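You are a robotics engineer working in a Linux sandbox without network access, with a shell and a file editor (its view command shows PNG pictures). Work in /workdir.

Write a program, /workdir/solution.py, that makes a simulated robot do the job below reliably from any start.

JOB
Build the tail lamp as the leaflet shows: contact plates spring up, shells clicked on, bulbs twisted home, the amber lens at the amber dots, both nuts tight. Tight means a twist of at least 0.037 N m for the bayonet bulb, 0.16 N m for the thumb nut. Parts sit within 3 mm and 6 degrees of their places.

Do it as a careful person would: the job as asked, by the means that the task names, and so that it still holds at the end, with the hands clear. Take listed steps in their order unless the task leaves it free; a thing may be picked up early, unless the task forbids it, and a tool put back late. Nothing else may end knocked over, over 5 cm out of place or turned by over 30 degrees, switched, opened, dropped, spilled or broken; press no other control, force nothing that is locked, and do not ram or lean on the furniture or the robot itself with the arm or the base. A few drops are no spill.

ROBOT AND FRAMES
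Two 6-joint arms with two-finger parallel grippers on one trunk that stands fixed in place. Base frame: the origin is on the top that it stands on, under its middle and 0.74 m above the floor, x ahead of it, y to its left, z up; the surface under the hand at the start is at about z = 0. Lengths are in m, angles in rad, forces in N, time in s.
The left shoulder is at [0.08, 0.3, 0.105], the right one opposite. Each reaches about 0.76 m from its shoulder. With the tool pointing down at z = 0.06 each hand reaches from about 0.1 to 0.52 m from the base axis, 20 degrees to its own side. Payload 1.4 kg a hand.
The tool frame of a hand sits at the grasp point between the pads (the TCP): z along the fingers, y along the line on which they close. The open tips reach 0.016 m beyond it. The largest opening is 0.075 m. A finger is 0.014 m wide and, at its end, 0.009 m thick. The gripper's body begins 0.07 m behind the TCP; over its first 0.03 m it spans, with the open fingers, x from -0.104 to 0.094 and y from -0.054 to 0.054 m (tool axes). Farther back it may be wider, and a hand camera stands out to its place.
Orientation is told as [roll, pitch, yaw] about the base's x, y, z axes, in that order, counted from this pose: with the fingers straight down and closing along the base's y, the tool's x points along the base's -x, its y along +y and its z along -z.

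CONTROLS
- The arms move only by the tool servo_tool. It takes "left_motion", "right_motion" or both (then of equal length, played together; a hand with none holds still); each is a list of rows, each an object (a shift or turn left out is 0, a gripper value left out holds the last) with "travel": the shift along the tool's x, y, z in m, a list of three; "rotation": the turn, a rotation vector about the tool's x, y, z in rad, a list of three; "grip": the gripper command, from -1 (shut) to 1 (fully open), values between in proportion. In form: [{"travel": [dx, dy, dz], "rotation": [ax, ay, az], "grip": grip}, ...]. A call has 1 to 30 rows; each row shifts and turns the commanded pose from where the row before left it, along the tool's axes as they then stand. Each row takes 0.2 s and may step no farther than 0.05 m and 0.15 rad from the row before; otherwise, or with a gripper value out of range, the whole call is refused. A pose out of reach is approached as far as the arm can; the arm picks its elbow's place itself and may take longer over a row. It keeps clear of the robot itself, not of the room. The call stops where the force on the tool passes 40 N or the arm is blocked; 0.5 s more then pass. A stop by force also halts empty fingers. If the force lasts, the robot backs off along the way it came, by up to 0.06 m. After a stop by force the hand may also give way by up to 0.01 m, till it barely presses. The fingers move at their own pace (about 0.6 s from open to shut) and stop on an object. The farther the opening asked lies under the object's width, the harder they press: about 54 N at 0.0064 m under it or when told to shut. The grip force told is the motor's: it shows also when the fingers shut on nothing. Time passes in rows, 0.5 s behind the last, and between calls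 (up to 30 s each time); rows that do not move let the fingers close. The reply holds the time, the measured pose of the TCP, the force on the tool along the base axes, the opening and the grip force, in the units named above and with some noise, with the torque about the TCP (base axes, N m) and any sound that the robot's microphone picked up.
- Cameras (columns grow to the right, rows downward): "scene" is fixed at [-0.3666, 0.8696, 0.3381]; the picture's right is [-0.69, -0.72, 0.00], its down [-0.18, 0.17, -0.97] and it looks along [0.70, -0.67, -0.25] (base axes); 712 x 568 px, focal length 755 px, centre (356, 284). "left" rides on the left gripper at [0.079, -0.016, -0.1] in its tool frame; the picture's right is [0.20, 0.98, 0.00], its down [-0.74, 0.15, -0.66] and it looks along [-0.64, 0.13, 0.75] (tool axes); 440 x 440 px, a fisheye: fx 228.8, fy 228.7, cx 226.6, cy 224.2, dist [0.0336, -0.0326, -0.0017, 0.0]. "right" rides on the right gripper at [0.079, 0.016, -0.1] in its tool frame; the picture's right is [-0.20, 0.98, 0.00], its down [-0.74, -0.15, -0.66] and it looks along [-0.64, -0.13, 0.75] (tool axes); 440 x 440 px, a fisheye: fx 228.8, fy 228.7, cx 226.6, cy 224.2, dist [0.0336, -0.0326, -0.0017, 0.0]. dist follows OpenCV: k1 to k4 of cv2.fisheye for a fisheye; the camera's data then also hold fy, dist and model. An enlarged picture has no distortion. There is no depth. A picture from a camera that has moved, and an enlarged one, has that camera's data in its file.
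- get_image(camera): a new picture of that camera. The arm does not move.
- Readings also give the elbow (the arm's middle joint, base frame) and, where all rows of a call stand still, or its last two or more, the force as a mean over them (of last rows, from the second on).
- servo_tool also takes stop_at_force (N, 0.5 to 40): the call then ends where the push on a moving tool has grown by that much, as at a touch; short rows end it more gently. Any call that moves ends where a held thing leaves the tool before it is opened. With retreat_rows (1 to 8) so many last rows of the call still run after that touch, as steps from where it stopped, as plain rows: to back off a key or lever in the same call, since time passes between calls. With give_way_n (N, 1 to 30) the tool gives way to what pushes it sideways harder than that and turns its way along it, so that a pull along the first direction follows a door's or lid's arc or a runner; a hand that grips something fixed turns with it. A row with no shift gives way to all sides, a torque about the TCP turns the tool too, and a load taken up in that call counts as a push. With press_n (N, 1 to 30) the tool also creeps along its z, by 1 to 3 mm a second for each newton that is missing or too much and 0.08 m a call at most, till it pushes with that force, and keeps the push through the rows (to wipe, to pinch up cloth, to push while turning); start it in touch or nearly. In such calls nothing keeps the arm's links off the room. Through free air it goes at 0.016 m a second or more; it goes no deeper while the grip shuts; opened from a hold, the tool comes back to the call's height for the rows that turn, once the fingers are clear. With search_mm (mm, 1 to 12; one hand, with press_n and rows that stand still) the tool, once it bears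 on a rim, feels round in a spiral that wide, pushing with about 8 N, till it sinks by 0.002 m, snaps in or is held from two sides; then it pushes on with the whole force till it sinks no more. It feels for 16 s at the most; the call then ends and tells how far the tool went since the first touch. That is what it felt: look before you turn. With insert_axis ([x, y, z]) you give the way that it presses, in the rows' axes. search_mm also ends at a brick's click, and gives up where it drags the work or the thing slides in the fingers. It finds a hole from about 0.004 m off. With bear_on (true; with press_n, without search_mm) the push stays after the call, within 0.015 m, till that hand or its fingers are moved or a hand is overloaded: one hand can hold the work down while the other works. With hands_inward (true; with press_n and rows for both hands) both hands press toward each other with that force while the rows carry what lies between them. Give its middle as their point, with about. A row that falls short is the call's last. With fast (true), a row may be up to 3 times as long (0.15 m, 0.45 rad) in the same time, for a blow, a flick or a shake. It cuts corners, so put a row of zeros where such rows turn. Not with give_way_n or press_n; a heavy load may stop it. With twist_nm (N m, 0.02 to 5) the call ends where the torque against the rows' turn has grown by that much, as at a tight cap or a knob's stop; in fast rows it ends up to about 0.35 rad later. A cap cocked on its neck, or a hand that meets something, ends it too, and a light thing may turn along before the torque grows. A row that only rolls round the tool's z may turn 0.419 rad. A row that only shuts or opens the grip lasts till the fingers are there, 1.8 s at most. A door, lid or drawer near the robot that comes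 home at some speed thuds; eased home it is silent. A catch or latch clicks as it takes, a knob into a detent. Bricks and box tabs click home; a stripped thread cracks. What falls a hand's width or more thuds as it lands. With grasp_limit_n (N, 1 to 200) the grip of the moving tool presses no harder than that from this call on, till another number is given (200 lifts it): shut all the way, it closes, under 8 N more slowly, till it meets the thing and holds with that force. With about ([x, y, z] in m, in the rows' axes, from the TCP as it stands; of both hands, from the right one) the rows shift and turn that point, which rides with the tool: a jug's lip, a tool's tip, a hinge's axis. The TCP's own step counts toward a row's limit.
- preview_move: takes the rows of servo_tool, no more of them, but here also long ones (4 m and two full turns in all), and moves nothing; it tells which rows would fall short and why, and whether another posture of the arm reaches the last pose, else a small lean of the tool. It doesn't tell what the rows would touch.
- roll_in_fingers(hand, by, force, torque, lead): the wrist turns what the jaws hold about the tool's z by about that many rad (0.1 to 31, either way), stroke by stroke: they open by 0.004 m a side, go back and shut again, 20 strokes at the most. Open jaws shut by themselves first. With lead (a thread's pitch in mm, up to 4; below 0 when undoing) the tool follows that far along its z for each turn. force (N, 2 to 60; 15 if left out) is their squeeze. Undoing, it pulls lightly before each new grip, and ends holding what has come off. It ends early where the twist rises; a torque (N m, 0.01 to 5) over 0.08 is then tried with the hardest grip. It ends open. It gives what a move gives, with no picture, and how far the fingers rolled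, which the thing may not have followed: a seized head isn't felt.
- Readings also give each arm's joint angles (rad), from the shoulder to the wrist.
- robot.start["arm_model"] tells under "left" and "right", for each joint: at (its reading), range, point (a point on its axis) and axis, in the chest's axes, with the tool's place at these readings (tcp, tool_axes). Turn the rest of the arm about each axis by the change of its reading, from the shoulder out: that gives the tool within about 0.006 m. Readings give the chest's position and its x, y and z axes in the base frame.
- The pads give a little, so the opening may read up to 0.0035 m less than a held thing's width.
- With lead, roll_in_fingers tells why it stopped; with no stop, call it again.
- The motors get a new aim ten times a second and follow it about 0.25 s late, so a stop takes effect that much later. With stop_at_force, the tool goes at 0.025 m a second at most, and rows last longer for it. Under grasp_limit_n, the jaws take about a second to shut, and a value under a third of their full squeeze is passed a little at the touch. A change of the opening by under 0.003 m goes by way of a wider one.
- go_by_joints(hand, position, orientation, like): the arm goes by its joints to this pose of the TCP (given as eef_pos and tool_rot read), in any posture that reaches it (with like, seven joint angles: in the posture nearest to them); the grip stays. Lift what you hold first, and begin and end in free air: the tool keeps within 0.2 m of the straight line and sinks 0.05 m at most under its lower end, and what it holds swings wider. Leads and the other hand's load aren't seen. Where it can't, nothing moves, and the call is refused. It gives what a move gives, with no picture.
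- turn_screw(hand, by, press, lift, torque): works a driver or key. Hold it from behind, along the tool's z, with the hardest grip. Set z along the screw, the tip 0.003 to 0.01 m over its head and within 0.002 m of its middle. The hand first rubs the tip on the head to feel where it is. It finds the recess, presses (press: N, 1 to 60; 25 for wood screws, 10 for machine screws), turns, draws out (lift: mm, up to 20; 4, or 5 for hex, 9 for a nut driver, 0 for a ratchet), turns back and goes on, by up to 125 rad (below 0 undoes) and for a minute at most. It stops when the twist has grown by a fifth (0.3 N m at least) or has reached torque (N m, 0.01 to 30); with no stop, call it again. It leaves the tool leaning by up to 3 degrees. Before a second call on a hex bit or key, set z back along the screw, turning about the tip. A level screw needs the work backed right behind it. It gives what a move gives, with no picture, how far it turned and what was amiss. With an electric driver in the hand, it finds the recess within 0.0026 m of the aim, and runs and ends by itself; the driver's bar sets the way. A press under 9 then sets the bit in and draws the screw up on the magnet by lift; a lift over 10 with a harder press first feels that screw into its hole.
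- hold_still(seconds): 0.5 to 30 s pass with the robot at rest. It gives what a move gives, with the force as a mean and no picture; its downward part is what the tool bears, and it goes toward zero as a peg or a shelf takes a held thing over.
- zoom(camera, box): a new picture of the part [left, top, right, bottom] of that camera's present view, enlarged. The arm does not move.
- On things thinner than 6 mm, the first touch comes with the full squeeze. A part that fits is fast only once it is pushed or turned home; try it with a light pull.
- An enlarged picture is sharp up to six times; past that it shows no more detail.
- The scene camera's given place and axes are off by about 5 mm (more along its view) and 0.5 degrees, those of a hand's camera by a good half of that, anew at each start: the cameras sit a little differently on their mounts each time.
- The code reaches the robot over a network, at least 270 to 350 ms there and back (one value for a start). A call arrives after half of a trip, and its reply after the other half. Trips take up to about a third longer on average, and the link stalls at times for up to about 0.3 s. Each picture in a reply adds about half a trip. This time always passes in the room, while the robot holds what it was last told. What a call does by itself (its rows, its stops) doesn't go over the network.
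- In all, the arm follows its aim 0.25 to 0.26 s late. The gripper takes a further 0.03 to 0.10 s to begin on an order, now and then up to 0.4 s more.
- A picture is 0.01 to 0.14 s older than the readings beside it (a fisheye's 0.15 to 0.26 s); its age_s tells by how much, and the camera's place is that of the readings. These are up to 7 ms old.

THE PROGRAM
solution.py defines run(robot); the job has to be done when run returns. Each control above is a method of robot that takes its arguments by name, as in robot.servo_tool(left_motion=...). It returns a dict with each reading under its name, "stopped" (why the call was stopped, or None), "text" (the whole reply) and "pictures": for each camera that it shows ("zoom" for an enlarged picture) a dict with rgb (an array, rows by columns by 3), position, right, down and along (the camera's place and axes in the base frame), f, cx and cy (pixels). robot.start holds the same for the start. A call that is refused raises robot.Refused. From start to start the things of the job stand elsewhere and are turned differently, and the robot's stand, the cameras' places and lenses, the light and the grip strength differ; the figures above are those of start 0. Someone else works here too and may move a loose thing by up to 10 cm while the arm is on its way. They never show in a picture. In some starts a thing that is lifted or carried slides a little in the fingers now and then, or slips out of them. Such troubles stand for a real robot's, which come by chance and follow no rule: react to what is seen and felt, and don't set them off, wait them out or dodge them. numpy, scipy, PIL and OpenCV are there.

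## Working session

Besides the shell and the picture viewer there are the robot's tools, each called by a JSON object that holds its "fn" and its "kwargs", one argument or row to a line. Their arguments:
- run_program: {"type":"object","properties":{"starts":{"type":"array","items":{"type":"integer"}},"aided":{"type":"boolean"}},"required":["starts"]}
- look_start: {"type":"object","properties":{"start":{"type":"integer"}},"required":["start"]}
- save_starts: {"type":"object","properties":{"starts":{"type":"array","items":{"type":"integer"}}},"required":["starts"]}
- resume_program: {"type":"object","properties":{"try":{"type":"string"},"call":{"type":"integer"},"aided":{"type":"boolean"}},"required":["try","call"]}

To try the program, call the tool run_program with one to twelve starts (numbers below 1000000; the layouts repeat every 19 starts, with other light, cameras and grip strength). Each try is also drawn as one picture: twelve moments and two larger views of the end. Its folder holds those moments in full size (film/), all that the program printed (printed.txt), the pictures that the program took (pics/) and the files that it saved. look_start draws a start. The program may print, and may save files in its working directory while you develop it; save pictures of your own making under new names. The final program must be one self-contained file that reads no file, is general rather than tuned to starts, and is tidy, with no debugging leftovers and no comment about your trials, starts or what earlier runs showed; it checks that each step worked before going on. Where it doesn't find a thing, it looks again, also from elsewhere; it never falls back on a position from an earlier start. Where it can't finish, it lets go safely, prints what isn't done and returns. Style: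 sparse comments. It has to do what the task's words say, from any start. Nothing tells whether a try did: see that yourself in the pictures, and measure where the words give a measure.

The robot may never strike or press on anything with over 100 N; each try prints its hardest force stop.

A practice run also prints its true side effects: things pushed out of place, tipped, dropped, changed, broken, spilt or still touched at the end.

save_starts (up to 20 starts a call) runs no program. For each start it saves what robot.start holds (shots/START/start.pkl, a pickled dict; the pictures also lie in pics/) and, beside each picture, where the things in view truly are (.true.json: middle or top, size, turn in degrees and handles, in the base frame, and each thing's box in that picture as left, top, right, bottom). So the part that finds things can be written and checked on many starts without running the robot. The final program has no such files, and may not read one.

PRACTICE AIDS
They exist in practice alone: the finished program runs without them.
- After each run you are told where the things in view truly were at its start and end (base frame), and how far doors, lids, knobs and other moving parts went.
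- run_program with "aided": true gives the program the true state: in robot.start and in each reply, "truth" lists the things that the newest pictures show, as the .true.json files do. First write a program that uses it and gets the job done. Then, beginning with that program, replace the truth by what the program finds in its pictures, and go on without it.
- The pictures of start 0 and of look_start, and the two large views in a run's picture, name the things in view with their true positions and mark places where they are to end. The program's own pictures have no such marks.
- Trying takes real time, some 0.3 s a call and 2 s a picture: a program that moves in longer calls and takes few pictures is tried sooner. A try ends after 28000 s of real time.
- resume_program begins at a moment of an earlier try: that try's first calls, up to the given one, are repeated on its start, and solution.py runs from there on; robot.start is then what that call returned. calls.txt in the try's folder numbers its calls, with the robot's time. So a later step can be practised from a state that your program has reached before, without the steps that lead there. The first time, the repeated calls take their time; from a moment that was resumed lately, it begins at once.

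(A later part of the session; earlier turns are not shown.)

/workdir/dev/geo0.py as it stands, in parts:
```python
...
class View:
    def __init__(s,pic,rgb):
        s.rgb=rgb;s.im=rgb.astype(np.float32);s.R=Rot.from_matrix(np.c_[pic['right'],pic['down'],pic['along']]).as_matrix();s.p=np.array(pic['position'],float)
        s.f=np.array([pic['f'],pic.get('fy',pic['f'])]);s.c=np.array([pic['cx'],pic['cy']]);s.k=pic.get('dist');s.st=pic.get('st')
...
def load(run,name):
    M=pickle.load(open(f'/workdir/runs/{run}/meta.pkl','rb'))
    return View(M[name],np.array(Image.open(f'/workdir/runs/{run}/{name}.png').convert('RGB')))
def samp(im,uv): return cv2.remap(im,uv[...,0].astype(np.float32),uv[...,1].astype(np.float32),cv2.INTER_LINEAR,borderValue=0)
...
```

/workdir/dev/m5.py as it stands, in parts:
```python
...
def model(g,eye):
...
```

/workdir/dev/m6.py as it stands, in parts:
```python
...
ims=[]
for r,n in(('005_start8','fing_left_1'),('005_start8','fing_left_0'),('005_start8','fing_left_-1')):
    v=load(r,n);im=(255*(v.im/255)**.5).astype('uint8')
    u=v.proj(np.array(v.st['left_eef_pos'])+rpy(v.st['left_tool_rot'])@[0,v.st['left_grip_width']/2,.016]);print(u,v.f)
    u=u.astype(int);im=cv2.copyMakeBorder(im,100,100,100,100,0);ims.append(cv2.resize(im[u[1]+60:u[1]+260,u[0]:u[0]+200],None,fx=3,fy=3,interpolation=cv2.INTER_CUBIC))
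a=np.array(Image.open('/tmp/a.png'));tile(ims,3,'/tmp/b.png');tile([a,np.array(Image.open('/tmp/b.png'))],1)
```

View /tmp/a.png

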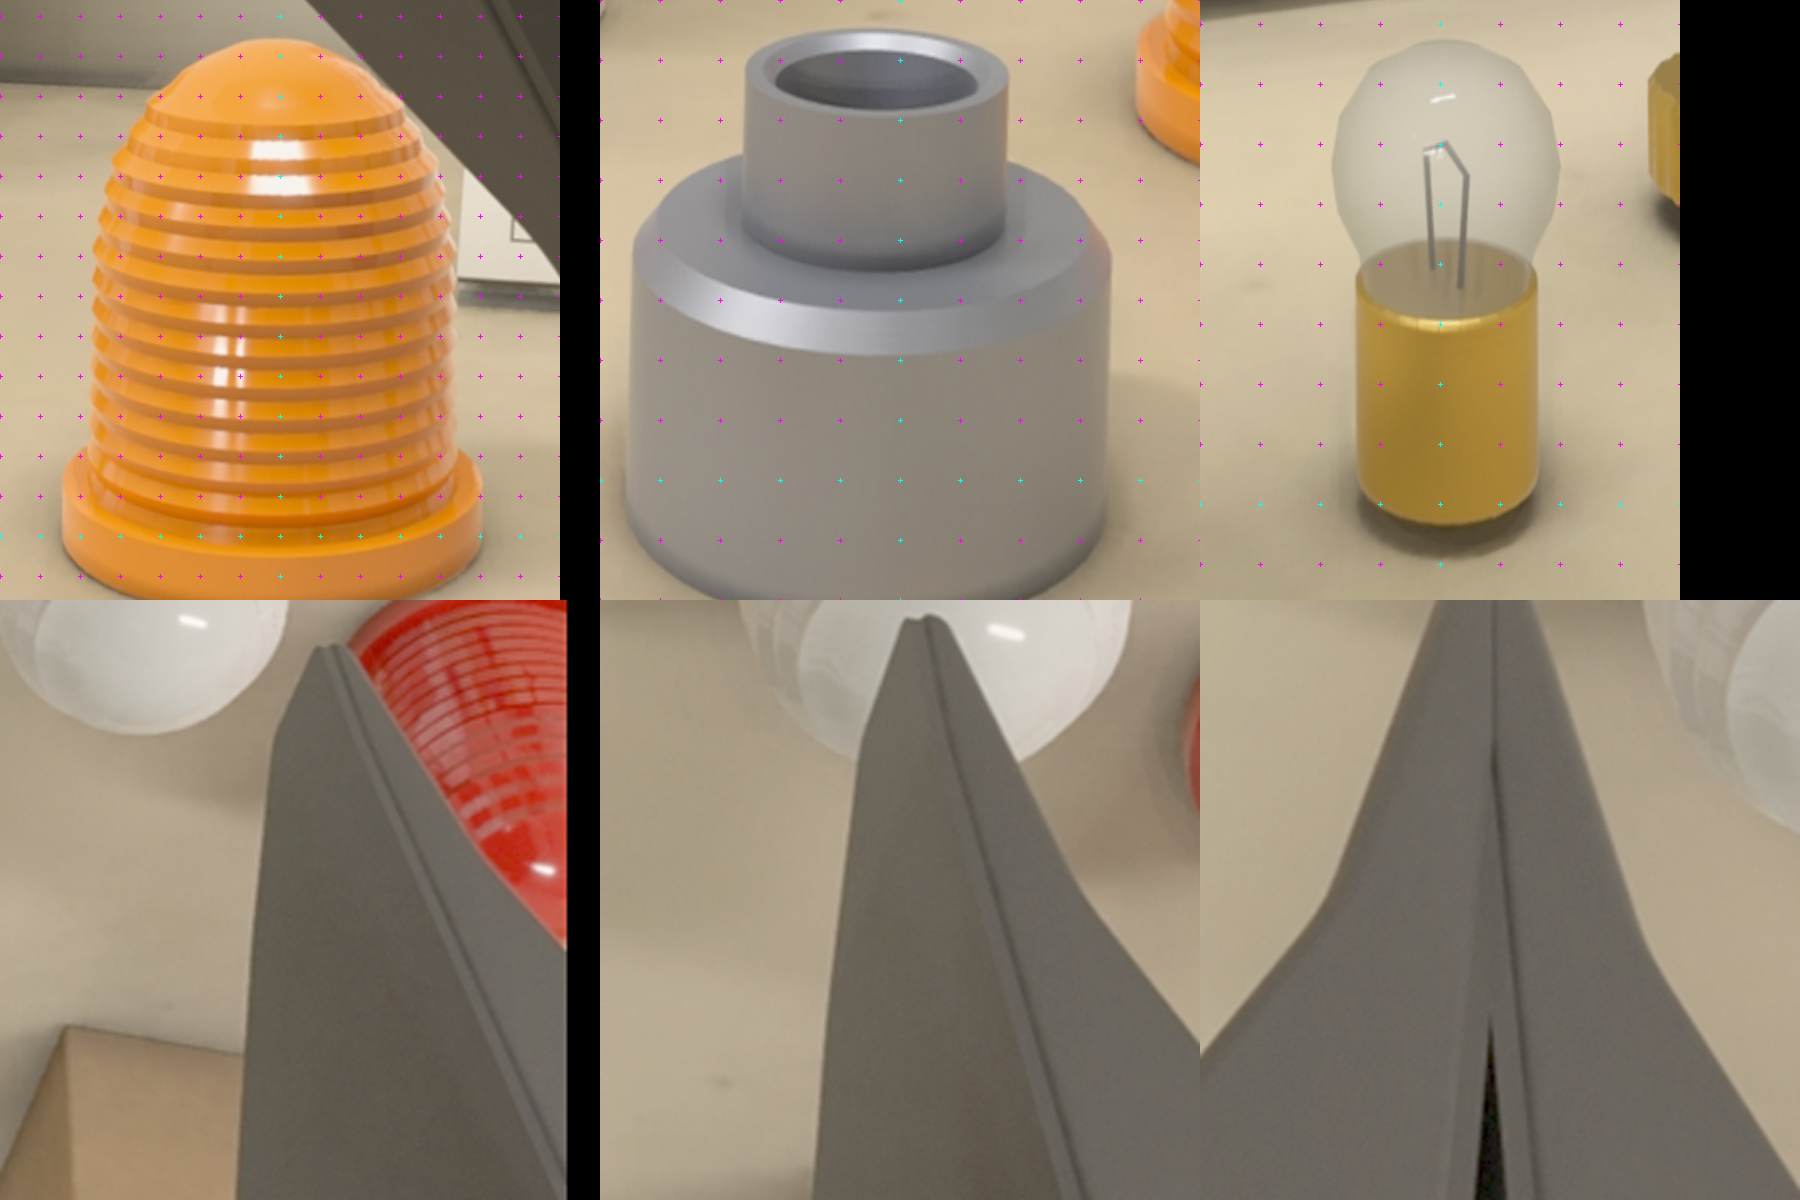

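```bash
mkdir -p /workdir/src; cd /workdir/src; cat > a_base.py <<'E'
"""Builds the tail lamp: contact plates, shells, bulbs, lenses, bezel and thumb nuts."""
import itertools
from collections import namedtuple

import cv2
import numpy as np
from scipy.spatial.transform import Rotation

MM = 1e-3
DEG = np.pi / 180
EX, EY, EZ = np.eye(3)
TOOL_DOWN = np.diag([-1.0, 1.0, -1.0])
HANDS = ("left", "right")


# ---------------------------------------------------------------- geometry

def rot(vector):
    return Rotation.from_rotvec(vector).as_matrix()


def unrot(matrix):
    return Rotation.from_matrix(matrix).as_rotvec()


def norm(v):
    return np.linalg.norm(v, axis=-1)


def unit(v):
    v = np.asarray(v, float)
    return v / (norm(v)[..., None] + 1e-12)


def flat(v):
    return np.asarray(v) * [1.0, 1.0, 0.0]


def angle(a, b):
    return np.arccos(np.clip((unit(a) * unit(b)).sum(-1), -1, 1))


def turn_onto(a, b):
    """The smallest rotation that takes direction a to direction b."""
    axis = np.cross(a, b)
    if norm(axis) < 1e-9:
        axis = np.cross(a, [0.6, 0.8, 0.0])
    return rot(unit(axis) * angle(a, b))


def skew(v):
    return np.cross(np.eye(3), v)


class Pose:
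    def __init__(self, R=np.eye(3), p=np.zeros(3)):
        self.R, self.p = np.array(R, float), np.array(p, float)

    def __matmul__(self, other):
        return Pose(self.R @ other.R, self(other.p))

    def __call__(self, points):
        return np.asarray(points) @ self.R.T + self.p

    @property
    def inv(self):
        return Pose(self.R.T, -self.R.T @ self.p)

    @property
    def z(self):
        return self.R[:, 2]

    def shifted(self, shift):
        return Pose(self.R, self.p + shift)

    def moved(self, step):
        """Shifted by step[:3] and turned by step[3:] about its own origin, in the parent's axes."""
        return Pose(rot(step[3:]) @ self.R, self.p + step[:3])

    def minus(self, other):
        return np.r_[self.p - other.p, unrot(self.R @ other.R.T)]


E
cat > b_vision.py <<'E'
# ---------------------------------------------------------------- pictures

class View:
    """A picture with its camera model; pose is where the camera is believed to be."""

    def __init__(self, picture, pose=None):
        axes = np.column_stack([picture["right"], picture["down"], picture["along"]])
        self.told = Pose(Rotation.from_matrix(axes).as_matrix(), picture["position"])
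        self.pose = pose or self.told
        self.rgb = np.asarray(picture["rgb"], np.float32)
        self.size = np.array(self.rgb.shape[1::-1])
        self.f = np.array([picture["f"], picture.get("fy", picture["f"])])
        self.centre = np.array([picture["cx"], picture["cy"]])
        self.dist = picture.get("dist")
        self.smooth = cv2.GaussianBlur(self.rgb, (0, 0), 0.7)
        self.log = np.log(self.smooth + 12)
        self.hidden = np.zeros(self.rgb.shape[:2], np.uint8)
        if self.dist is not None:
            rim = cv2.morphologyEx(np.uint8(self.rgb.max(2) < 3), cv2.MORPH_OPEN, np.ones((5, 5)))
            self.hidden = cv2.dilate(rim, np.ones((9, 9)))

    def bend(self, t):
        return 1 + np.polyval(np.r_[self.dist[::-1], 0], t * t)

    def pixels(self, points):
        c = (points - self.pose.p) @ self.pose.R
        if self.dist is None:
            return c[..., :2] / np.maximum(c[..., 2:], MM) * self.f + self.centre
        r = norm(c[..., :2]) + 1e-12
        t = np.minimum(np.arctan2(r, c[..., 2]), 1.6)
        return c[..., :2] * (t * self.bend(t) / r)[..., None] * self.f + self.centre

    def rays(self, pixels):
        x = (np.asarray(pixels, float) - self.centre) / self.f
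        if self.dist is None:
            return unit(np.concatenate([x, np.ones_like(x[..., :1])], -1)) @ self.pose.R.T
        t = r = norm(x)[..., None]
        for _ in range(10):
            t = np.minimum(r / self.bend(t), 1.6)
        return np.concatenate([unit(x) * np.sin(t), np.cos(t)], -1) @ self.pose.R.T

    def on_plane(self, pixels, z):
        d = self.rays(pixels)
        return self.pose.p + d * (z - self.pose.p[2]) / np.minimum(d[..., 2:], -0.02)

    def scale(self, point):
        """Pixels per metre at a point."""
        return self.f[0] / norm(point - self.pose.p)

    def shows(self, pixels, margin=3):
        inside = ((pixels >= margin) & (pixels < self.size - 1 - margin)).all(-1)
        u = np.clip(np.round(pixels), 0, self.size - 1).astype(int)
        return inside & (self.hidden[u[..., 1], u[..., 0]] == 0)

    def outline(self, solids):
        """The mask of convex solids, each given by its corners."""
        mask = np.zeros_like(self.hidden)
        for corners in solids:
            u = np.clip(self.pixels(corners), -3000, 3000)
            cv2.fillConvexPoly(mask, cv2.convexHull(np.int32(np.round(u * 8))), 1, shift=3)
        return mask


def sample(image, pixels):
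    u = np.float32(pixels).reshape(-1, 2)
    rows = np.concatenate([u, np.zeros((-len(u) % 256, 2), np.float32)]).reshape(-1, 256, 2)
    values = cv2.remap(image, rows, None, cv2.INTER_LINEAR, borderMode=cv2.BORDER_REPLICATE)
    return values.reshape(-1, *image.shape[2:])[:len(u)].reshape(*np.shape(pixels)[:-1], *image.shape[2:])


# ---------------------------------------------------------------- fitting edges

# Sample points of a model's visible edges, their tangents, the direction to the edge's outer side,
# and the change of colour expected from outside to inside (zero where any change will do).
Edges = namedtuple("Edges", "points tangents outward change")
Fit = namedtuple("Fit", "pose share count info")
ANY = np.zeros(3)


def edge(points, tangents, outward, change=ANY):
    return Edges(*np.broadcast_arrays(points, tangents, outward, change))


def join(parts):
    return Edges(*map(np.concatenate, zip(*parts)))


def select(edges, keep):
    return Edges(*(x[keep] for x in edges))


def line(a, b, count, outward, change=ANY):
    a, b = np.array(a) * MM, np.array(b) * MM
    return edge(a + (b - a) * (np.arange(count)[:, None] + 0.5) / count, unit(b - a), outward, change)


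def spokes(count):
    t = np.arange(count) * 2 * np.pi / count
    return np.column_stack([np.cos(t), np.sin(t), 0 * t])


def circle(centre, radius, count, change=ANY):
    out = spokes(count)
    return edge((np.array(centre) + radius * out) * MM, np.cross(EZ, out), out, change)


def in_picture(view, model, pose):
    """A model's edges as a view shows them: points in space, pixels, outward normals and colour changes."""
    edges = model.edges(pose.inv(view.pose.p))
    points = pose(edges.points)
    u = view.pixels(points)
    along = unit(view.pixels(points + edges.tangents @ pose.R.T * 1e-4) - u)
    normals = along[:, ::-1] * [1, -1]
    side = ((view.pixels(points + edges.outward @ pose.R.T * 1e-4) - u) * normals).sum(1)
    normals *= np.where(side < 0, -1, 1)[:, None]
    keep = view.shows(u)
    return points[keep], u[keep], normals[keep], edges.change[keep]


def contrast(step, change):
    """How well a colour step from outside to inside fits the one expected."""
    grey = step.mean(-1, keepdims=True)
    free = norm(grey + 2.5 * (step - grey)) * 0.6
    return np.where(norm(change) > 0, (step * change).sum(-1), free)


def edge_image(view, model):
    return view.smooth / 80 if model.linear else view.log


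def find_edges(view, model, u, normals, change, reach):
    """Along each normal: the offset of the best edge, and its strength (zero where there is none)."""
    s = np.arange(-reach - 1.5, reach + 1.6, 0.5)
    across = u[:, None] + normals[:, None] * s[:, None]
    along = normals[:, None, ::-1] * [1, -1]
    profile = sum(sample(edge_image(view, model), across + k * along) for k in (-1.2, 0, 1.2)) / 3
    response = contrast(profile[:, :-4] - profile[:, 4:], change[:, None])
    before, here, after, s = response[:, :-2], response[:, 1:-1], response[:, 2:], s[3:-3]
    peaks = np.where((here >= before) & (here > after), np.sqrt(np.clip(here, 0, 0.5)), 0)
    best = np.arange(len(u)), np.argmax(peaks * np.exp(-(s / reach) ** 2), 1)
    a, b, c = before[best], here[best], after[best]
    offset = s[best[1]] + np.clip(0.25 * (a - c) / np.minimum(a - 2 * b + c, -1e-6), -0.3, 0.3)
    return offset, np.where((peaks[best] > 0) & (b > model.faintest), b, 0)


def spread(shift, turn):
    """An information matrix from standard deviations."""
    return np.diag(1 / np.r_[np.broadcast_to(shift, 3), np.broadcast_to(turn, 3)] ** 2)


def fit_edges(views, model, pose, prior, reach=8.0, mean=None):
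    """Moves the model onto the views' edges, held to mean (else its first pose) by the information prior."""
    mean = mean or pose
    for reach in np.geomspace(reach, 2.0, 7):
        rows, offsets, weights, total = [], [], [], 0
        for view in views:
            points, u, normals, change = in_picture(view, model, pose)
            if len(u) == 0:
                continue
            offset, strength = find_edges(view, model, u, normals, change, reach)
            slope = np.column_stack([((view.pixels(points + e * 1e-5) - u) * normals).sum(1) for e in np.eye(3)]) * 1e5
            rows.append(np.hstack([slope, np.cross(points - pose.p, slope)]))
            offsets.append(offset)
            weights.append(np.minimum(strength / (3 * model.faintest), 1))
            total += len(u)
        if total < 8:
            return Fit(pose, 0.0, 0, np.zeros((6, 6)))
        J, offset, weight = np.vstack(rows), np.concatenate(offsets), np.concatenate(weights)
        step = np.zeros(6)
        for width in reach * np.array([0.8, 0.5, 0.35, 0.3]):
            w = weight / (1 + ((offset - J @ step) / width) ** 2) ** 2 / (0.75 * reach) ** 2
            info = J.T @ (J * w[:, None])
            step = np.linalg.solve(info + prior, J.T @ (w * offset) - prior @ pose.minus(mean))
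        pose = pose.moved(step)
    count = int(((np.abs(offset - J @ step) < 1.0) & (weight > 0)).sum())
    return Fit(pose, count / total, count, info)


def slide_edges(view, model, pose, reach, step=2.0):
    """The shift in the picture (pixels) at which the model's edges match best, and its score."""
    _, u, normals, change = in_picture(view, model, pose)
    if len(u) < 8:
        return np.zeros(2), 0.0
    grid = np.arange(-(reach // step), reach // step + 1) * step
    shifts = np.stack(np.meshgrid(grid, grid), -1).reshape(-1, 2)
    shifts = shifts[norm(shifts) <= reach + 0.01]
    every = slice(None, None, len(u) // 120 + 1)
    at, normals, change = u[every] + shifts[:, None], normals[every], change[every]
    image = cv2.GaussianBlur(edge_image(view, model), (0, 0), 0.6 * step)
    along = normals[:, ::-1] * [1, -1]
    across = contrast(sample(image, at - normals * step) - sample(image, at + normals * step), change)
    stray = contrast(sample(image, at - along * step) - sample(image, at + along * step), ANY)
    score = (np.clip(across - stray, -2 * model.faintest, 5 * model.faintest) * view.shows(at)).mean(1)
    best = np.argmax(score)
    return shifts[best], score[best] / (5 * model.faintest)


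E
cat > c_models.py <<'E'
# ---------------------------------------------------------------- the things (sizes in mm)

class Model:
    linear = False
    faintest = 0.035


class Round(Model):
    """A turned part: its outer profile as (radius, height) pairs from the foot up, and the circles that show."""

    def __init__(self, profile, circles, bore=(0, 0), change=ANY):
        self.radii, self.heights = np.array(profile, float).T * MM
        self.radius, self.height = self.radii.max(), self.heights[-1]
        self.circles, self.bore, self.change = circles, np.array(bore) * MM, np.array(change)

    def contains(self, points):
        r, z = norm(points[..., :2]), points[..., 2]
        solid = r < np.interp(z, self.heights, self.radii, left=0, right=0) - 0.15 * MM
        return solid & ~((r < self.bore[0] + 0.15 * MM) & (z > self.bore[1]))

    def sides(self, eye):
        r, z = self.radii, self.heights
        parts = []
        for r0, z0, r1, z1 in zip(r, z, r[1:], z[1:]):
            if z1 - z0 < 0.2 * MM:
                continue
            slope = (r1 - r0) / (z1 - z0)
            cosine = (r0 + slope * (eye[2] - z0)) / (norm(eye[:2]) + 1e-9)
            if abs(cosine) >= 1:
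                continue
            count = int(np.hypot(r1 - r0, z1 - z0) / self.radius * 10) + 1
            for sign in (-1, 1):
                t = np.arctan2(eye[1], eye[0]) + sign * np.arccos(cosine)
                out = np.array([np.cos(t), np.sin(t), 0])
                parts.append(line((out * r0 + EZ * z0) / MM, (out * r1 + EZ * z1) / MM, count, out - slope * EZ))
        return parts

    def edges(self, eye):
        rings = [circle((0, 0, z), r, int(20 + 44 * r * MM / self.radius)) for r, z in self.circles]
        edges = join(self.sides(eye) + rings)
        steps = np.linspace(0.15, 1, 24)[:, None] ** 2 * np.hypot(2 * self.radius, self.height)
        toward = unit(eye - edges.points)[:, None] * steps
        visible = ~self.contains(edges.points[:, None] + toward).any(1)
        grazing = ~self.contains(edges.points[:, None] - toward).any(1)
        away = edges.points - EZ * self.height / 2
        normal = np.cross(edges.tangents, eye - edges.points)
        outward = unit(normal * np.sign((normal * away).sum(1))[:, None])
        return select(Edges(edges.points, edges.tangents, outward, grazing[:, None] * self.change), visible)

    def solids(self):
        rings = [spokes(20) * r + EZ * z for r, z in zip(self.radii, self.heights)]
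        return [np.vstack(pair) for pair in zip(rings, rings[1:])]


E
cd ../dev; cat > dv.py <<'E'
import sys,pickle,glob,json
from PIL import Image
for _f in sorted(glob.glob('/workdir/src/[a-y]_*.py')): exec(compile(open(_f).read(),_f,'exec'))
np.set_printoptions(linewidth=200,suppress=True,precision=2)
def rpy(r): return Rotation.from_euler('xyz',r).as_matrix()@TOOL_DOWN
_M={}
def load(run,name):
    if run not in _M: _M[run]=pickle.load(open(f'/workdir/runs/{run}/meta.pkl','rb'))
    m=_M[run][name];v=View(dict(m,rgb=np.array(Image.open(f'/workdir/runs/{run}/{name}.png').convert('RGB'))));v.st=m['st'];return v
def draw(v,items,k=1.5,gamma=.7,crop=None):
    im=cv2.resize((255*(v.rgb/255)**gamma).astype('uint8'),None,fx=k,fy=k,interpolation=cv2.INTER_CUBIC)
    for it in items:
        U=in_picture(v,*it)[1] if isinstance(it,tuple) else it
        for u in U:
            if np.abs(u).max()<3000: cv2.circle(im,tuple(np.round(((u+.5)*k-.5)*16).astype(int).tolist()),10,(255,0,255),-1,cv2.LINE_AA,4)
    return im
def label(im,t): cv2.putText(im,str(t),(3,14),0,.45,(255,255,0),1,cv2.LINE_AA);return im
def tile(ims,cols,out='/tmp/a.png'):
    h=max(i.shape[0] for i in ims);w=max(i.shape[1] for i in ims);W=np.zeros((h*((len(ims)+cols-1)//cols),w*cols,3),'uint8')
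    for j,i in enumerate(ims): W[j//cols*h:j//cols*h+i.shape[0],j%cols*w:j%cols*w+i.shape[1]]=i
    Image.fromarray(W).save(out)
def calib(make,g,obs,free,sig=1.0,iters=(6,5,4,3,3,2,2),report=True):
    """obs: list of [views,pose,prior,mean]; refines model parameters g[free] by scoring edge offsets."""
    g0=dict(g);g=dict(g)
    for L in iters:
        H=np.eye(len(free))/sig**2;b=np.array([(g0[a]-g[a]) for a in free])/sig**2
        for o in obs:
            views,pose,prior,mean=o[:4];mk=lambda g:make(g,*o[4:]);m=mk(g)
            f=fit_edges(views,m,pose,prior,L,mean);o[1]=pose=f.pose;A=np.zeros((6+len(free),)*2);c=np.zeros(6+len(free));A[:6,:6]=prior;c[:6]=-prior@pose.minus(mean)
            for v in views:
                P,u,n,ch=in_picture(v,m,pose)
                if len(u)<5: continue
                off,s=find_edges(v,m,u,n,ch,L)
                sl=np.column_stack([((v.pixels(P+e*1e-5)-u)*n).sum(1) for e in np.eye(3)])*1e5;J=[sl,np.cross(P-pose.p,sl)]
                for a in free:
                    u2=in_picture(v,mk(dict(g,**{a:g[a]+1e-3})),pose)[1]
                    d=u2[np.argmin(norm(u[:,None]-u2[None]),1)]-u;d[norm(d)>.05]=0
                    J.append((d*n).sum(1)[:,None]*1e3)
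                J=np.hstack(J);w=(s>0)/(1+(off/(L/3))**2)**2/1.0
                A+=J.T@(J*w[:,None]);c+=J.T@(w*off)
            S=A[6:,:6]@np.linalg.inv(A[:6,:6]);H+=A[6:,6:]-S@A[:6,6:];b+=c[6:]-S@c[:6];o.append if 0 else None
            o_share=f.share
        for a,x in zip(free,np.linalg.solve(H,b)): g[a]+=x
    if report: print({a:round(float(g[a]),2) for a in g})
    return g
E
cat > m7.py <<'E'
from dv import *
pose6,_=pickle.load(open('pose6.pkl','rb'))
def V6(n):
    v=load('006_start8',n);v.pose=Pose(pose6[n[:2]][0],pose6[n[:2]][1]+[0,0,.00045]);return v
def run(make,g,sets,free):
    obs=[]
    for run_,n,c in sets:
        if run_==6: v=V6(n);pr=spread([.002,.002,.0004],[.004,.004,.01])
        else: v=load('004_start8',n);pr=spread(.01,[.05,.05,.01])
        P=Pose(p=c);m=make(g);s,sc=slide_edges(v,m,P,100,3);mid=P.p+EZ*m.height/2
        P=P.shifted(v.on_plane(v.pixels(mid)+s,mid[2])-mid)
        obs.append([[v],P,pr,P if run_==4 else Pose(p=c)])
    g=calib(make,g,obs,free,iters=(10,8,6,4,3,3,2,2))
    for o in obs:
        f=fit_edges(o[0],make(g),o[1],o[2],2,o[3]);print('  %.2f'%f.share,o[1].p*1000,o[1].z)
    return [draw(o[0][0],[(make(g),o[1])],k=.9) for o in obs]
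ims=[]
shell=lambda g:Round([(g['r']-.5,0),(g['r'],.5),(g['r'],g['z1']),(g['r2'],g['z2']),(g['rn'],g['z2']+.01),(g['rn'],g['h'])],[(g['r'],.5),(g['r'],g['z1']),(g['r2'],g['z2']),(g['rn'],g['h']),(g['rb'],g['zb'])],bore=(g['rb']+1,20))
ims+=run(shell,dict(r=19,z1=19.5,r2=17,z2=21.5,rn=10.5,h=33,rb=8,zb=31.8),[(6,'L4_shell',[.34,.252,0]),(6,'L2_shell',[.34,.252,0]),(6,'L5_shell',[.216,.147,0]),(4,'shell_a',[.34,.252,0]),(4,'shell_b',[.34,.252,0])],['r','z1','r2','z2','rn','h','rb','zb'])
def lens(g):
    pr=[(g['r'],0),(g['r'],g['z1']),(g['ra'],g['z1']+.01),(g['rb'],34),(g['r40'],40),(g['r45'],45),(g['r50'],50),(g['r54'],54),(g['r58'],57.5),(g['r60'],60),(0,61.2)]
    return Round(pr,[(g['r'],0),(g['r'],g['z1'])]+pr[3:-1:1][:0])
ims+=run(lens,dict(r=26,z1=7,ra=23,rb=22.3,r40=21.4,r45=20,r50=17.5,r54=14.5,r58=10.5,r60=5.5),[(6,'L3_lens',[.437,.219,0]),(6,'L2_lens',[.437,.219,0])],['r','z1','ra','rb','r40','r45','r50','r54','r58','r60'])
def bulb(g):
    gl=[(g['R']*np.cos(t),g['zc']+g['R']*np.sin(t)) for t in np.radians([-20,0,20,40,60,80,90])]
    return Round([(g['r']-1.2,0),(g['r'],g['z0']),(g['r'],g['z1']),(g['r']-.3,g['z1']+.5)]+gl,[(g['r'],g['z0']),(g['r'],g['z1'])])
ims+=run(bulb,dict(r=7.5,z0=1.5,z1=18,R=9.5,zc=27.7),[(6,'R3_bulb',[.339,-.217,0]),(6,'R2_bulb',[.339,-.217,0]),(6,'R1_bulb',[.339,-.217,0]),(4,'bulb_a',[.339,-.217,0]),(4,'bulb_b',[.223,-.144,0])],['r','z0','z1','R','zc'])
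nut=lambda g:Round([(g['rb'],0),(g['rb'],g['z0']-.01),(g['r']-1,g['z0']),(g['r'],g['z0']+1),(g['r'],g['h'])],[(g['r'],g['z0']+1),(g['r'],g['h']),(g['ri'],g['h'])],bore=(g['ri'],0))
ims+=run(nut,dict(rb=8,z0=4,r=11.8,h=15,ri=3.2),[(6,'R2_nut',[.378,-.265,0]),(6,'R1_nut',[.378,-.265,0]),(4,'nut_a',[.378,-.265,0])],['z0','r','h','ri'])
tile(ims,5)
E
python3 m7.py
```

```text
{'r': 18.89, 'z1': 19.77, 'r2': 17.09, 'z2': 22.15, 'rn': 10.45, 'h': 33.65, 'rb': 8.0, 'zb': 32.69}
  0.34 [338.53 253.33  -0.04] [ 0. -0.  1.]
  0.90 [340.64 252.71  -0.52] [ 0. -0.  1.]
  0.39 [213.19 145.42   0.18] [-0. -0.  1.]
  0.92 [337.09 253.97  -1.34] [ 0.01 -0.03  1.  ]
  0.97 [337.66 256.3   -0.8 ] [ 0.01 -0.02  1.  ]
{'r': 26.07, 'z1': 6.91, 'ra': 23.06, 'rb': 22.53, 'r40': 20.93, 'r45': 19.88, 'r50': 17.38, 'r54': 14.61, 'r58': 10.18, 'r60': 5.73}
  0.55 [438.62 220.62   0.26] [0. 0. 1.]
  0.80 [438.08 219.43   0.04] [0. 0. 1.]
{'r': 7.61, 'z0': 1.29, 'z1': 18.0, 'R': 9.77, 'zc': 27.39}
  0.80 [ 341.45 -218.38   -0.06] [0. 0. 1.]
  0.35 [ 340.17 -220.27    0.16] [ 0. -0.  1.]
  0.00 [ 339. -217.    0.] [-0. -0.  1.]
  0.91 [ 344.26 -216.68   -5.56] [ 0. -0.  1.]
  0.81 [ 231.52 -138.29   -0.65] [-0. -0.  1.]
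{'rb': 8.0, 'z0': 4.76, 'r': 11.57, 'h': 15.93, 'ri': 3.33}
  0.40 [ 378.8  -273.96    0.23] [0. 0. 1.]
  0.02 [ 378.24 -266.73    0.04] [ 0. -0.  1.]
  0.63 [ 380.04 -267.03   -2.99] [0.06 0.   1.  ]
```

View /tmp/a.png

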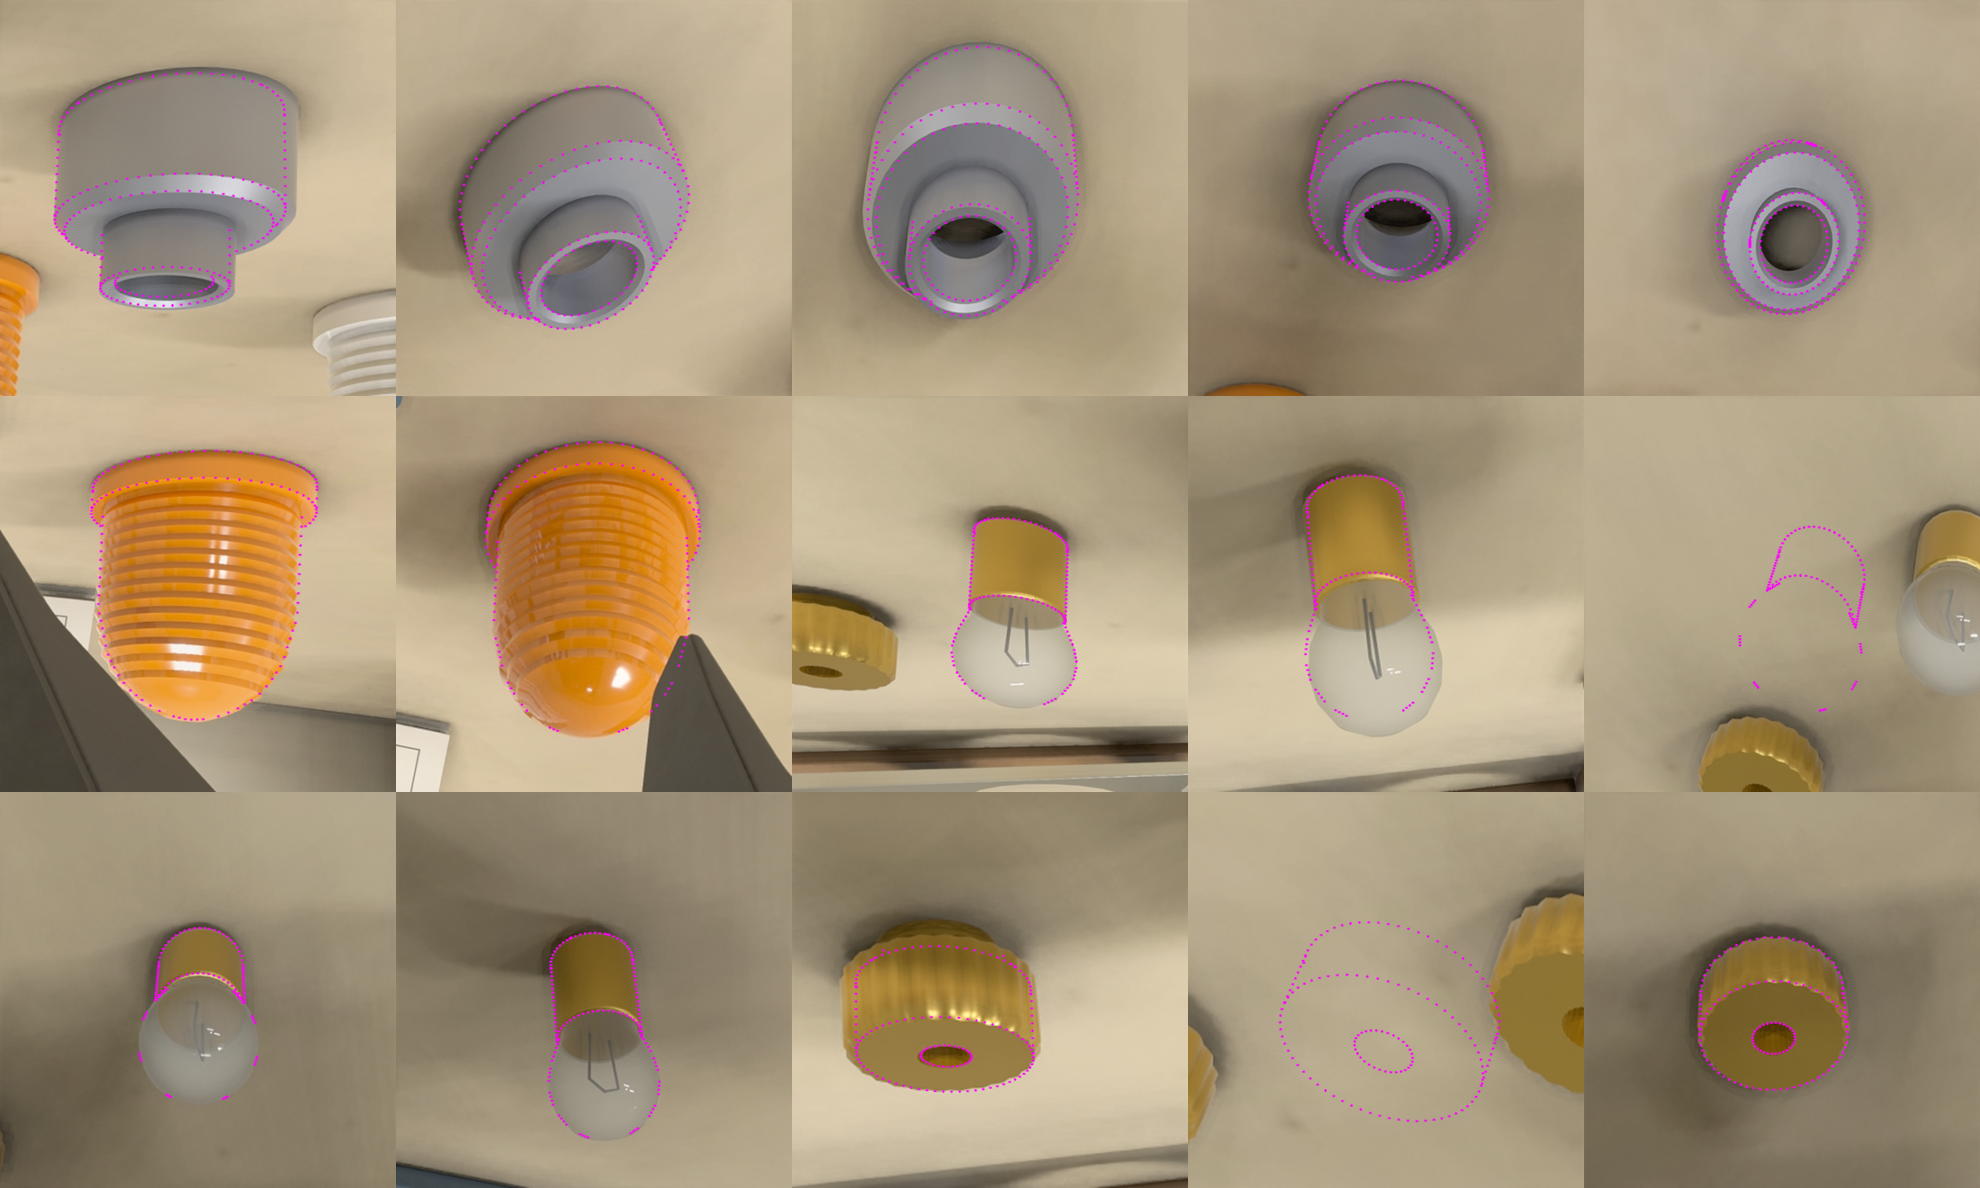

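```bash
cd /workdir/src; python3 - <<'E'
s=open('c_models.py').read()
a=s.index("    def edges(self, eye):\n        rings");b=s.index("        steps = np.linspace")
s=s[:a]+'''    def rims(self, eye):
        """The stretches of the profile's corners that lie on the outline."""
        r, z = np.r_[0, self.radii, 0], np.r_[0, self.heights, self.height]
        parts = []
        for i in range(1, len(r) - 1):
            ring = circle((0, 0, z[i] / MM), r[i] / MM, int(20 + 44 * r[i] / self.radius))
            facing = [(((z[k + 1] - z[k]) * ring.outward - (r[k + 1] - r[k]) * EZ) * (eye - ring.points)).sum(1) > 0
                      for k in (i - 1, i)]
            convex = (r[i] - r[i - 1]) * (z[i + 1] - z[i]) > (r[i + 1] - r[i]) * (z[i] - z[i - 1])
            parts.append(select(ring, (facing[0] != facing[1]) & convex))
        return parts

    def edges(self, eye):
        creases = join([circle((0, 0, z), r, int(20 + 44 * r * MM / self.radius)) for r, z in self.circles])
        edges = join([creases] + self.sides(eye) + self.rims(eye))
'''+s[b:]
s=s.replace('''        away = edges.points''','''        visible[:len(creases.points)] &= ~grazing[:len(creases.points)]
        away = edges.points''')
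open('c_models.py','w').write(s)
s=open('b_vision.py').read()
s+='''def locate(view, model, pose, prior, across, deep, mean=None):
    """Searches across and along the line of sight for the model, then fits it."""
    middle = pose(model.middle)
    sight, scale = middle - view.pose.p, view.scale(middle)
    step = max(2.0, across * scale / 16, model.radius * scale / 40)
    spacing = norm(sight) * 1.5 * step / (model.radius * scale)
    tries = []
    for depth in np.arange(-(deep // spacing), deep // spacing + 1) * spacing:
        shift, score = slide_edges(view, model, pose.shifted(unit(sight) * depth), across * scale, step)
        ray = view.rays(view.pixels(middle) + shift)
        tries.append((score, tuple(ray * (norm(sight) + depth) - sight)))
    fits = [fit_edges([view], model, pose.shifted(shift), prior, 2.5 * step, mean or pose)
            for _, shift in sorted(tries)[-2:]]
    return max(fits, key=lambda fit: fit.share)


'''
open('b_vision.py','w').write(s)
s=open('c_models.py').read()
s=s.replace("        self.circles, self.bore","        self.middle = EZ * self.height / 2\n        self.circles, self.bore").replace("away = edges.points - EZ * self.height / 2","away = edges.points - self.middle")
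open('c_models.py','w').write(s)
s=open('../dev/m7.py').read()
s=s.replace("pr=spread([.002,.002,.0004],[.004,.004,.01])","pr=spread(.01,[.03,.03,.01])")
s=s.replace("""s,sc=slide_edges(v,m,P,100,3);mid=P.p+EZ*m.height/2
        P=P.shifted(v.on_plane(v.pixels(mid)+s,mid[2])-mid)""","P=locate(v,m,P,pr,.02,.02).pose")
s=s.replace("P if run_==4 else Pose(p=c)","Pose(p=P.p)").replace("['r','z1','r2'","['z1','r2'").replace("['r','z1','ra'","['z1','ra'").replace("['r','z0','z1'","['z0','z1'").replace("['z0','r','h','ri']","['z0','rb','h','ri']")
s=s.replace("(6,'R1_bulb',[.339,-.217,0]),","").replace("(6,'R1_nut',[.378,-.265,0]),","").replace("tile(ims,5)","tile([cv2.resize(i,None,fx=.8,fy=.8,interpolation=cv2.INTER_AREA) for i in ims],5)")
open('../dev/m7.py','w').write(s)
E
cd ../dev; python3 m7.py
cat > m8.py <<'E'
from dv import *
class F(Model):
    linear=True;faintest=.05
    def __init__(s,g,w): s.g=g;s.w=w
    def edges(s,eye):
        g=s.g;out=[]
        for k in(-1,1):
            V=lambda x,y,z:(x,k*(y+s.w/2),z);ch=-np.ones(3)/1.7
            out+=[line(V(g['w0'],g['t0'],14),V(g['w1'],g['t1'],g['z1']),14,k*EY,ch),line(V(g['w1'],g['t1'],g['z1']),V(g['w2'],g['t2'],-30),14,k*EY,ch),
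                  line(V(g['wt'],0.3,16),V(g['wt'],1.8,16),4,EZ,ch)]
            if s.w>20: out+=[line(V(-g['b0'],g['y0'],15),V(-g['b1'],g['y1'],-30),22,-k*EY,ch)]
        return join(out)
g=dict(w0=3,t0=3,w1=7,t1=9,z1=-8,w2=12,t2=20,wt=3,b0=3,y0=0,b1=14,y1=1)
obs=[];mount={('8','left'):[-4.3,2,-3.1],('8','right'):[2.2,3.2,-2.6],('13','right'):[4.4,-3.1,-1.9]}
class Multi(Model):
    linear=True;faintest=.05
ims=[]
for (s,h),d in mount.items():
    for gr in(1,0,-1):
        v=load('005_start'+s,f'fing_{h}_{gr}');T=Pose(rpy(v.st[h+'_tool_rot']),v.st[h+'_eef_pos']);v.pose=(T.inv@v.told).shifted(np.array(d)*MM)
        obs.append([[v],Pose(),spread(.001,.003),Pose(),v.st[h+'_grip_width']*1000]);print(s,h,gr,obs[-1][4],(T.inv@v.told).p*1000)
tile([draw(o[0][0],[(F(g,o[4]),o[1])],k=1) for o in obs[:6]],3,'/tmp/b.png');tile([np.array(Image.open('/tmp/a.png')),np.array(Image.open('/tmp/b.png'))],1)
E
python3 m8.py
```

```text
{'r': 19.0, 'z1': 19.75, 'r2': 17.18, 'z2': 22.11, 'rn': 10.52, 'h': 33.73, 'rb': 8.05, 'zb': 32.73}
  0.95 [329.93 252.11   3.62] [ 0.03 -0.02  1.  ]
  0.91 [340.99 253.2   -1.41] [0.01 0.   1.  ]
  0.94 [211.52 146.64   3.03] [ 0.01 -0.01  1.  ]
  0.92 [337.43 253.98  -2.  ] [ 0.01 -0.03  1.  ]
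  0.55 [341.34 257.79 -14.99] [-0.07 -0.01  1.  ]
{'r': 26.0, 'z1': 6.91, 'ra': 23.07, 'rb': 22.58, 'r40': 21.27, 'r45': 19.95, 'r50': 17.18, 'r54': 14.47, 'r58': 10.2, 'r60': 5.7}
  0.65 [436.44 219.99   0.92] [0.01 0.   1.  ]
  0.76 [438.02 219.41  -0.08] [0.01 0.   1.  ]
{'r': 7.5, 'z0': 0.77, 'z1': 17.76, 'R': 9.57, 'zc': 27.03}
  0.87 [ 340.32 -218.06    1.3 ] [-0.04  0.02  1.  ]
  0.86 [ 330.63 -220.88    7.91] [-0.02  0.03  1.  ]
  0.91 [ 342.96 -216.77   -2.4 ] [-0.01 -0.    1.  ]
  0.81 [ 230.33 -139.13    1.29] [-0.03 -0.02  1.  ]
{'rb': 7.66, 'z0': 3.76, 'r': 11.8, 'h': 15.13, 'ri': 3.43}
  0.49 [ 372.23 -273.02    3.74] [0.   0.01 1.  ]
  0.63 [ 382.66 -267.13   -5.12] [ 0.06 -0.    1.  ]
8 left 1 75.0 [ 78.85 -16.98 -99.35]
8 left 0 38.3 [ 78.75 -16.98 -99.51]
8 left -1 0.0 [ 78.75 -16.98 -99.51]
8 right 1 75.0 [ 79.22  16.84 -99.71]
8 right 0 38.0 [ 79.22  16.74 -99.71]
8 right -1 0.2 [ 79.22  16.74 -99.71]
13 right 1 75.0 [ 78.94  15.48 -99.39]
13 right 0 38.1 [ 78.94  15.48 -99.39]
13 right -1 0.0 [ 78.94  15.48 -99.39]
```

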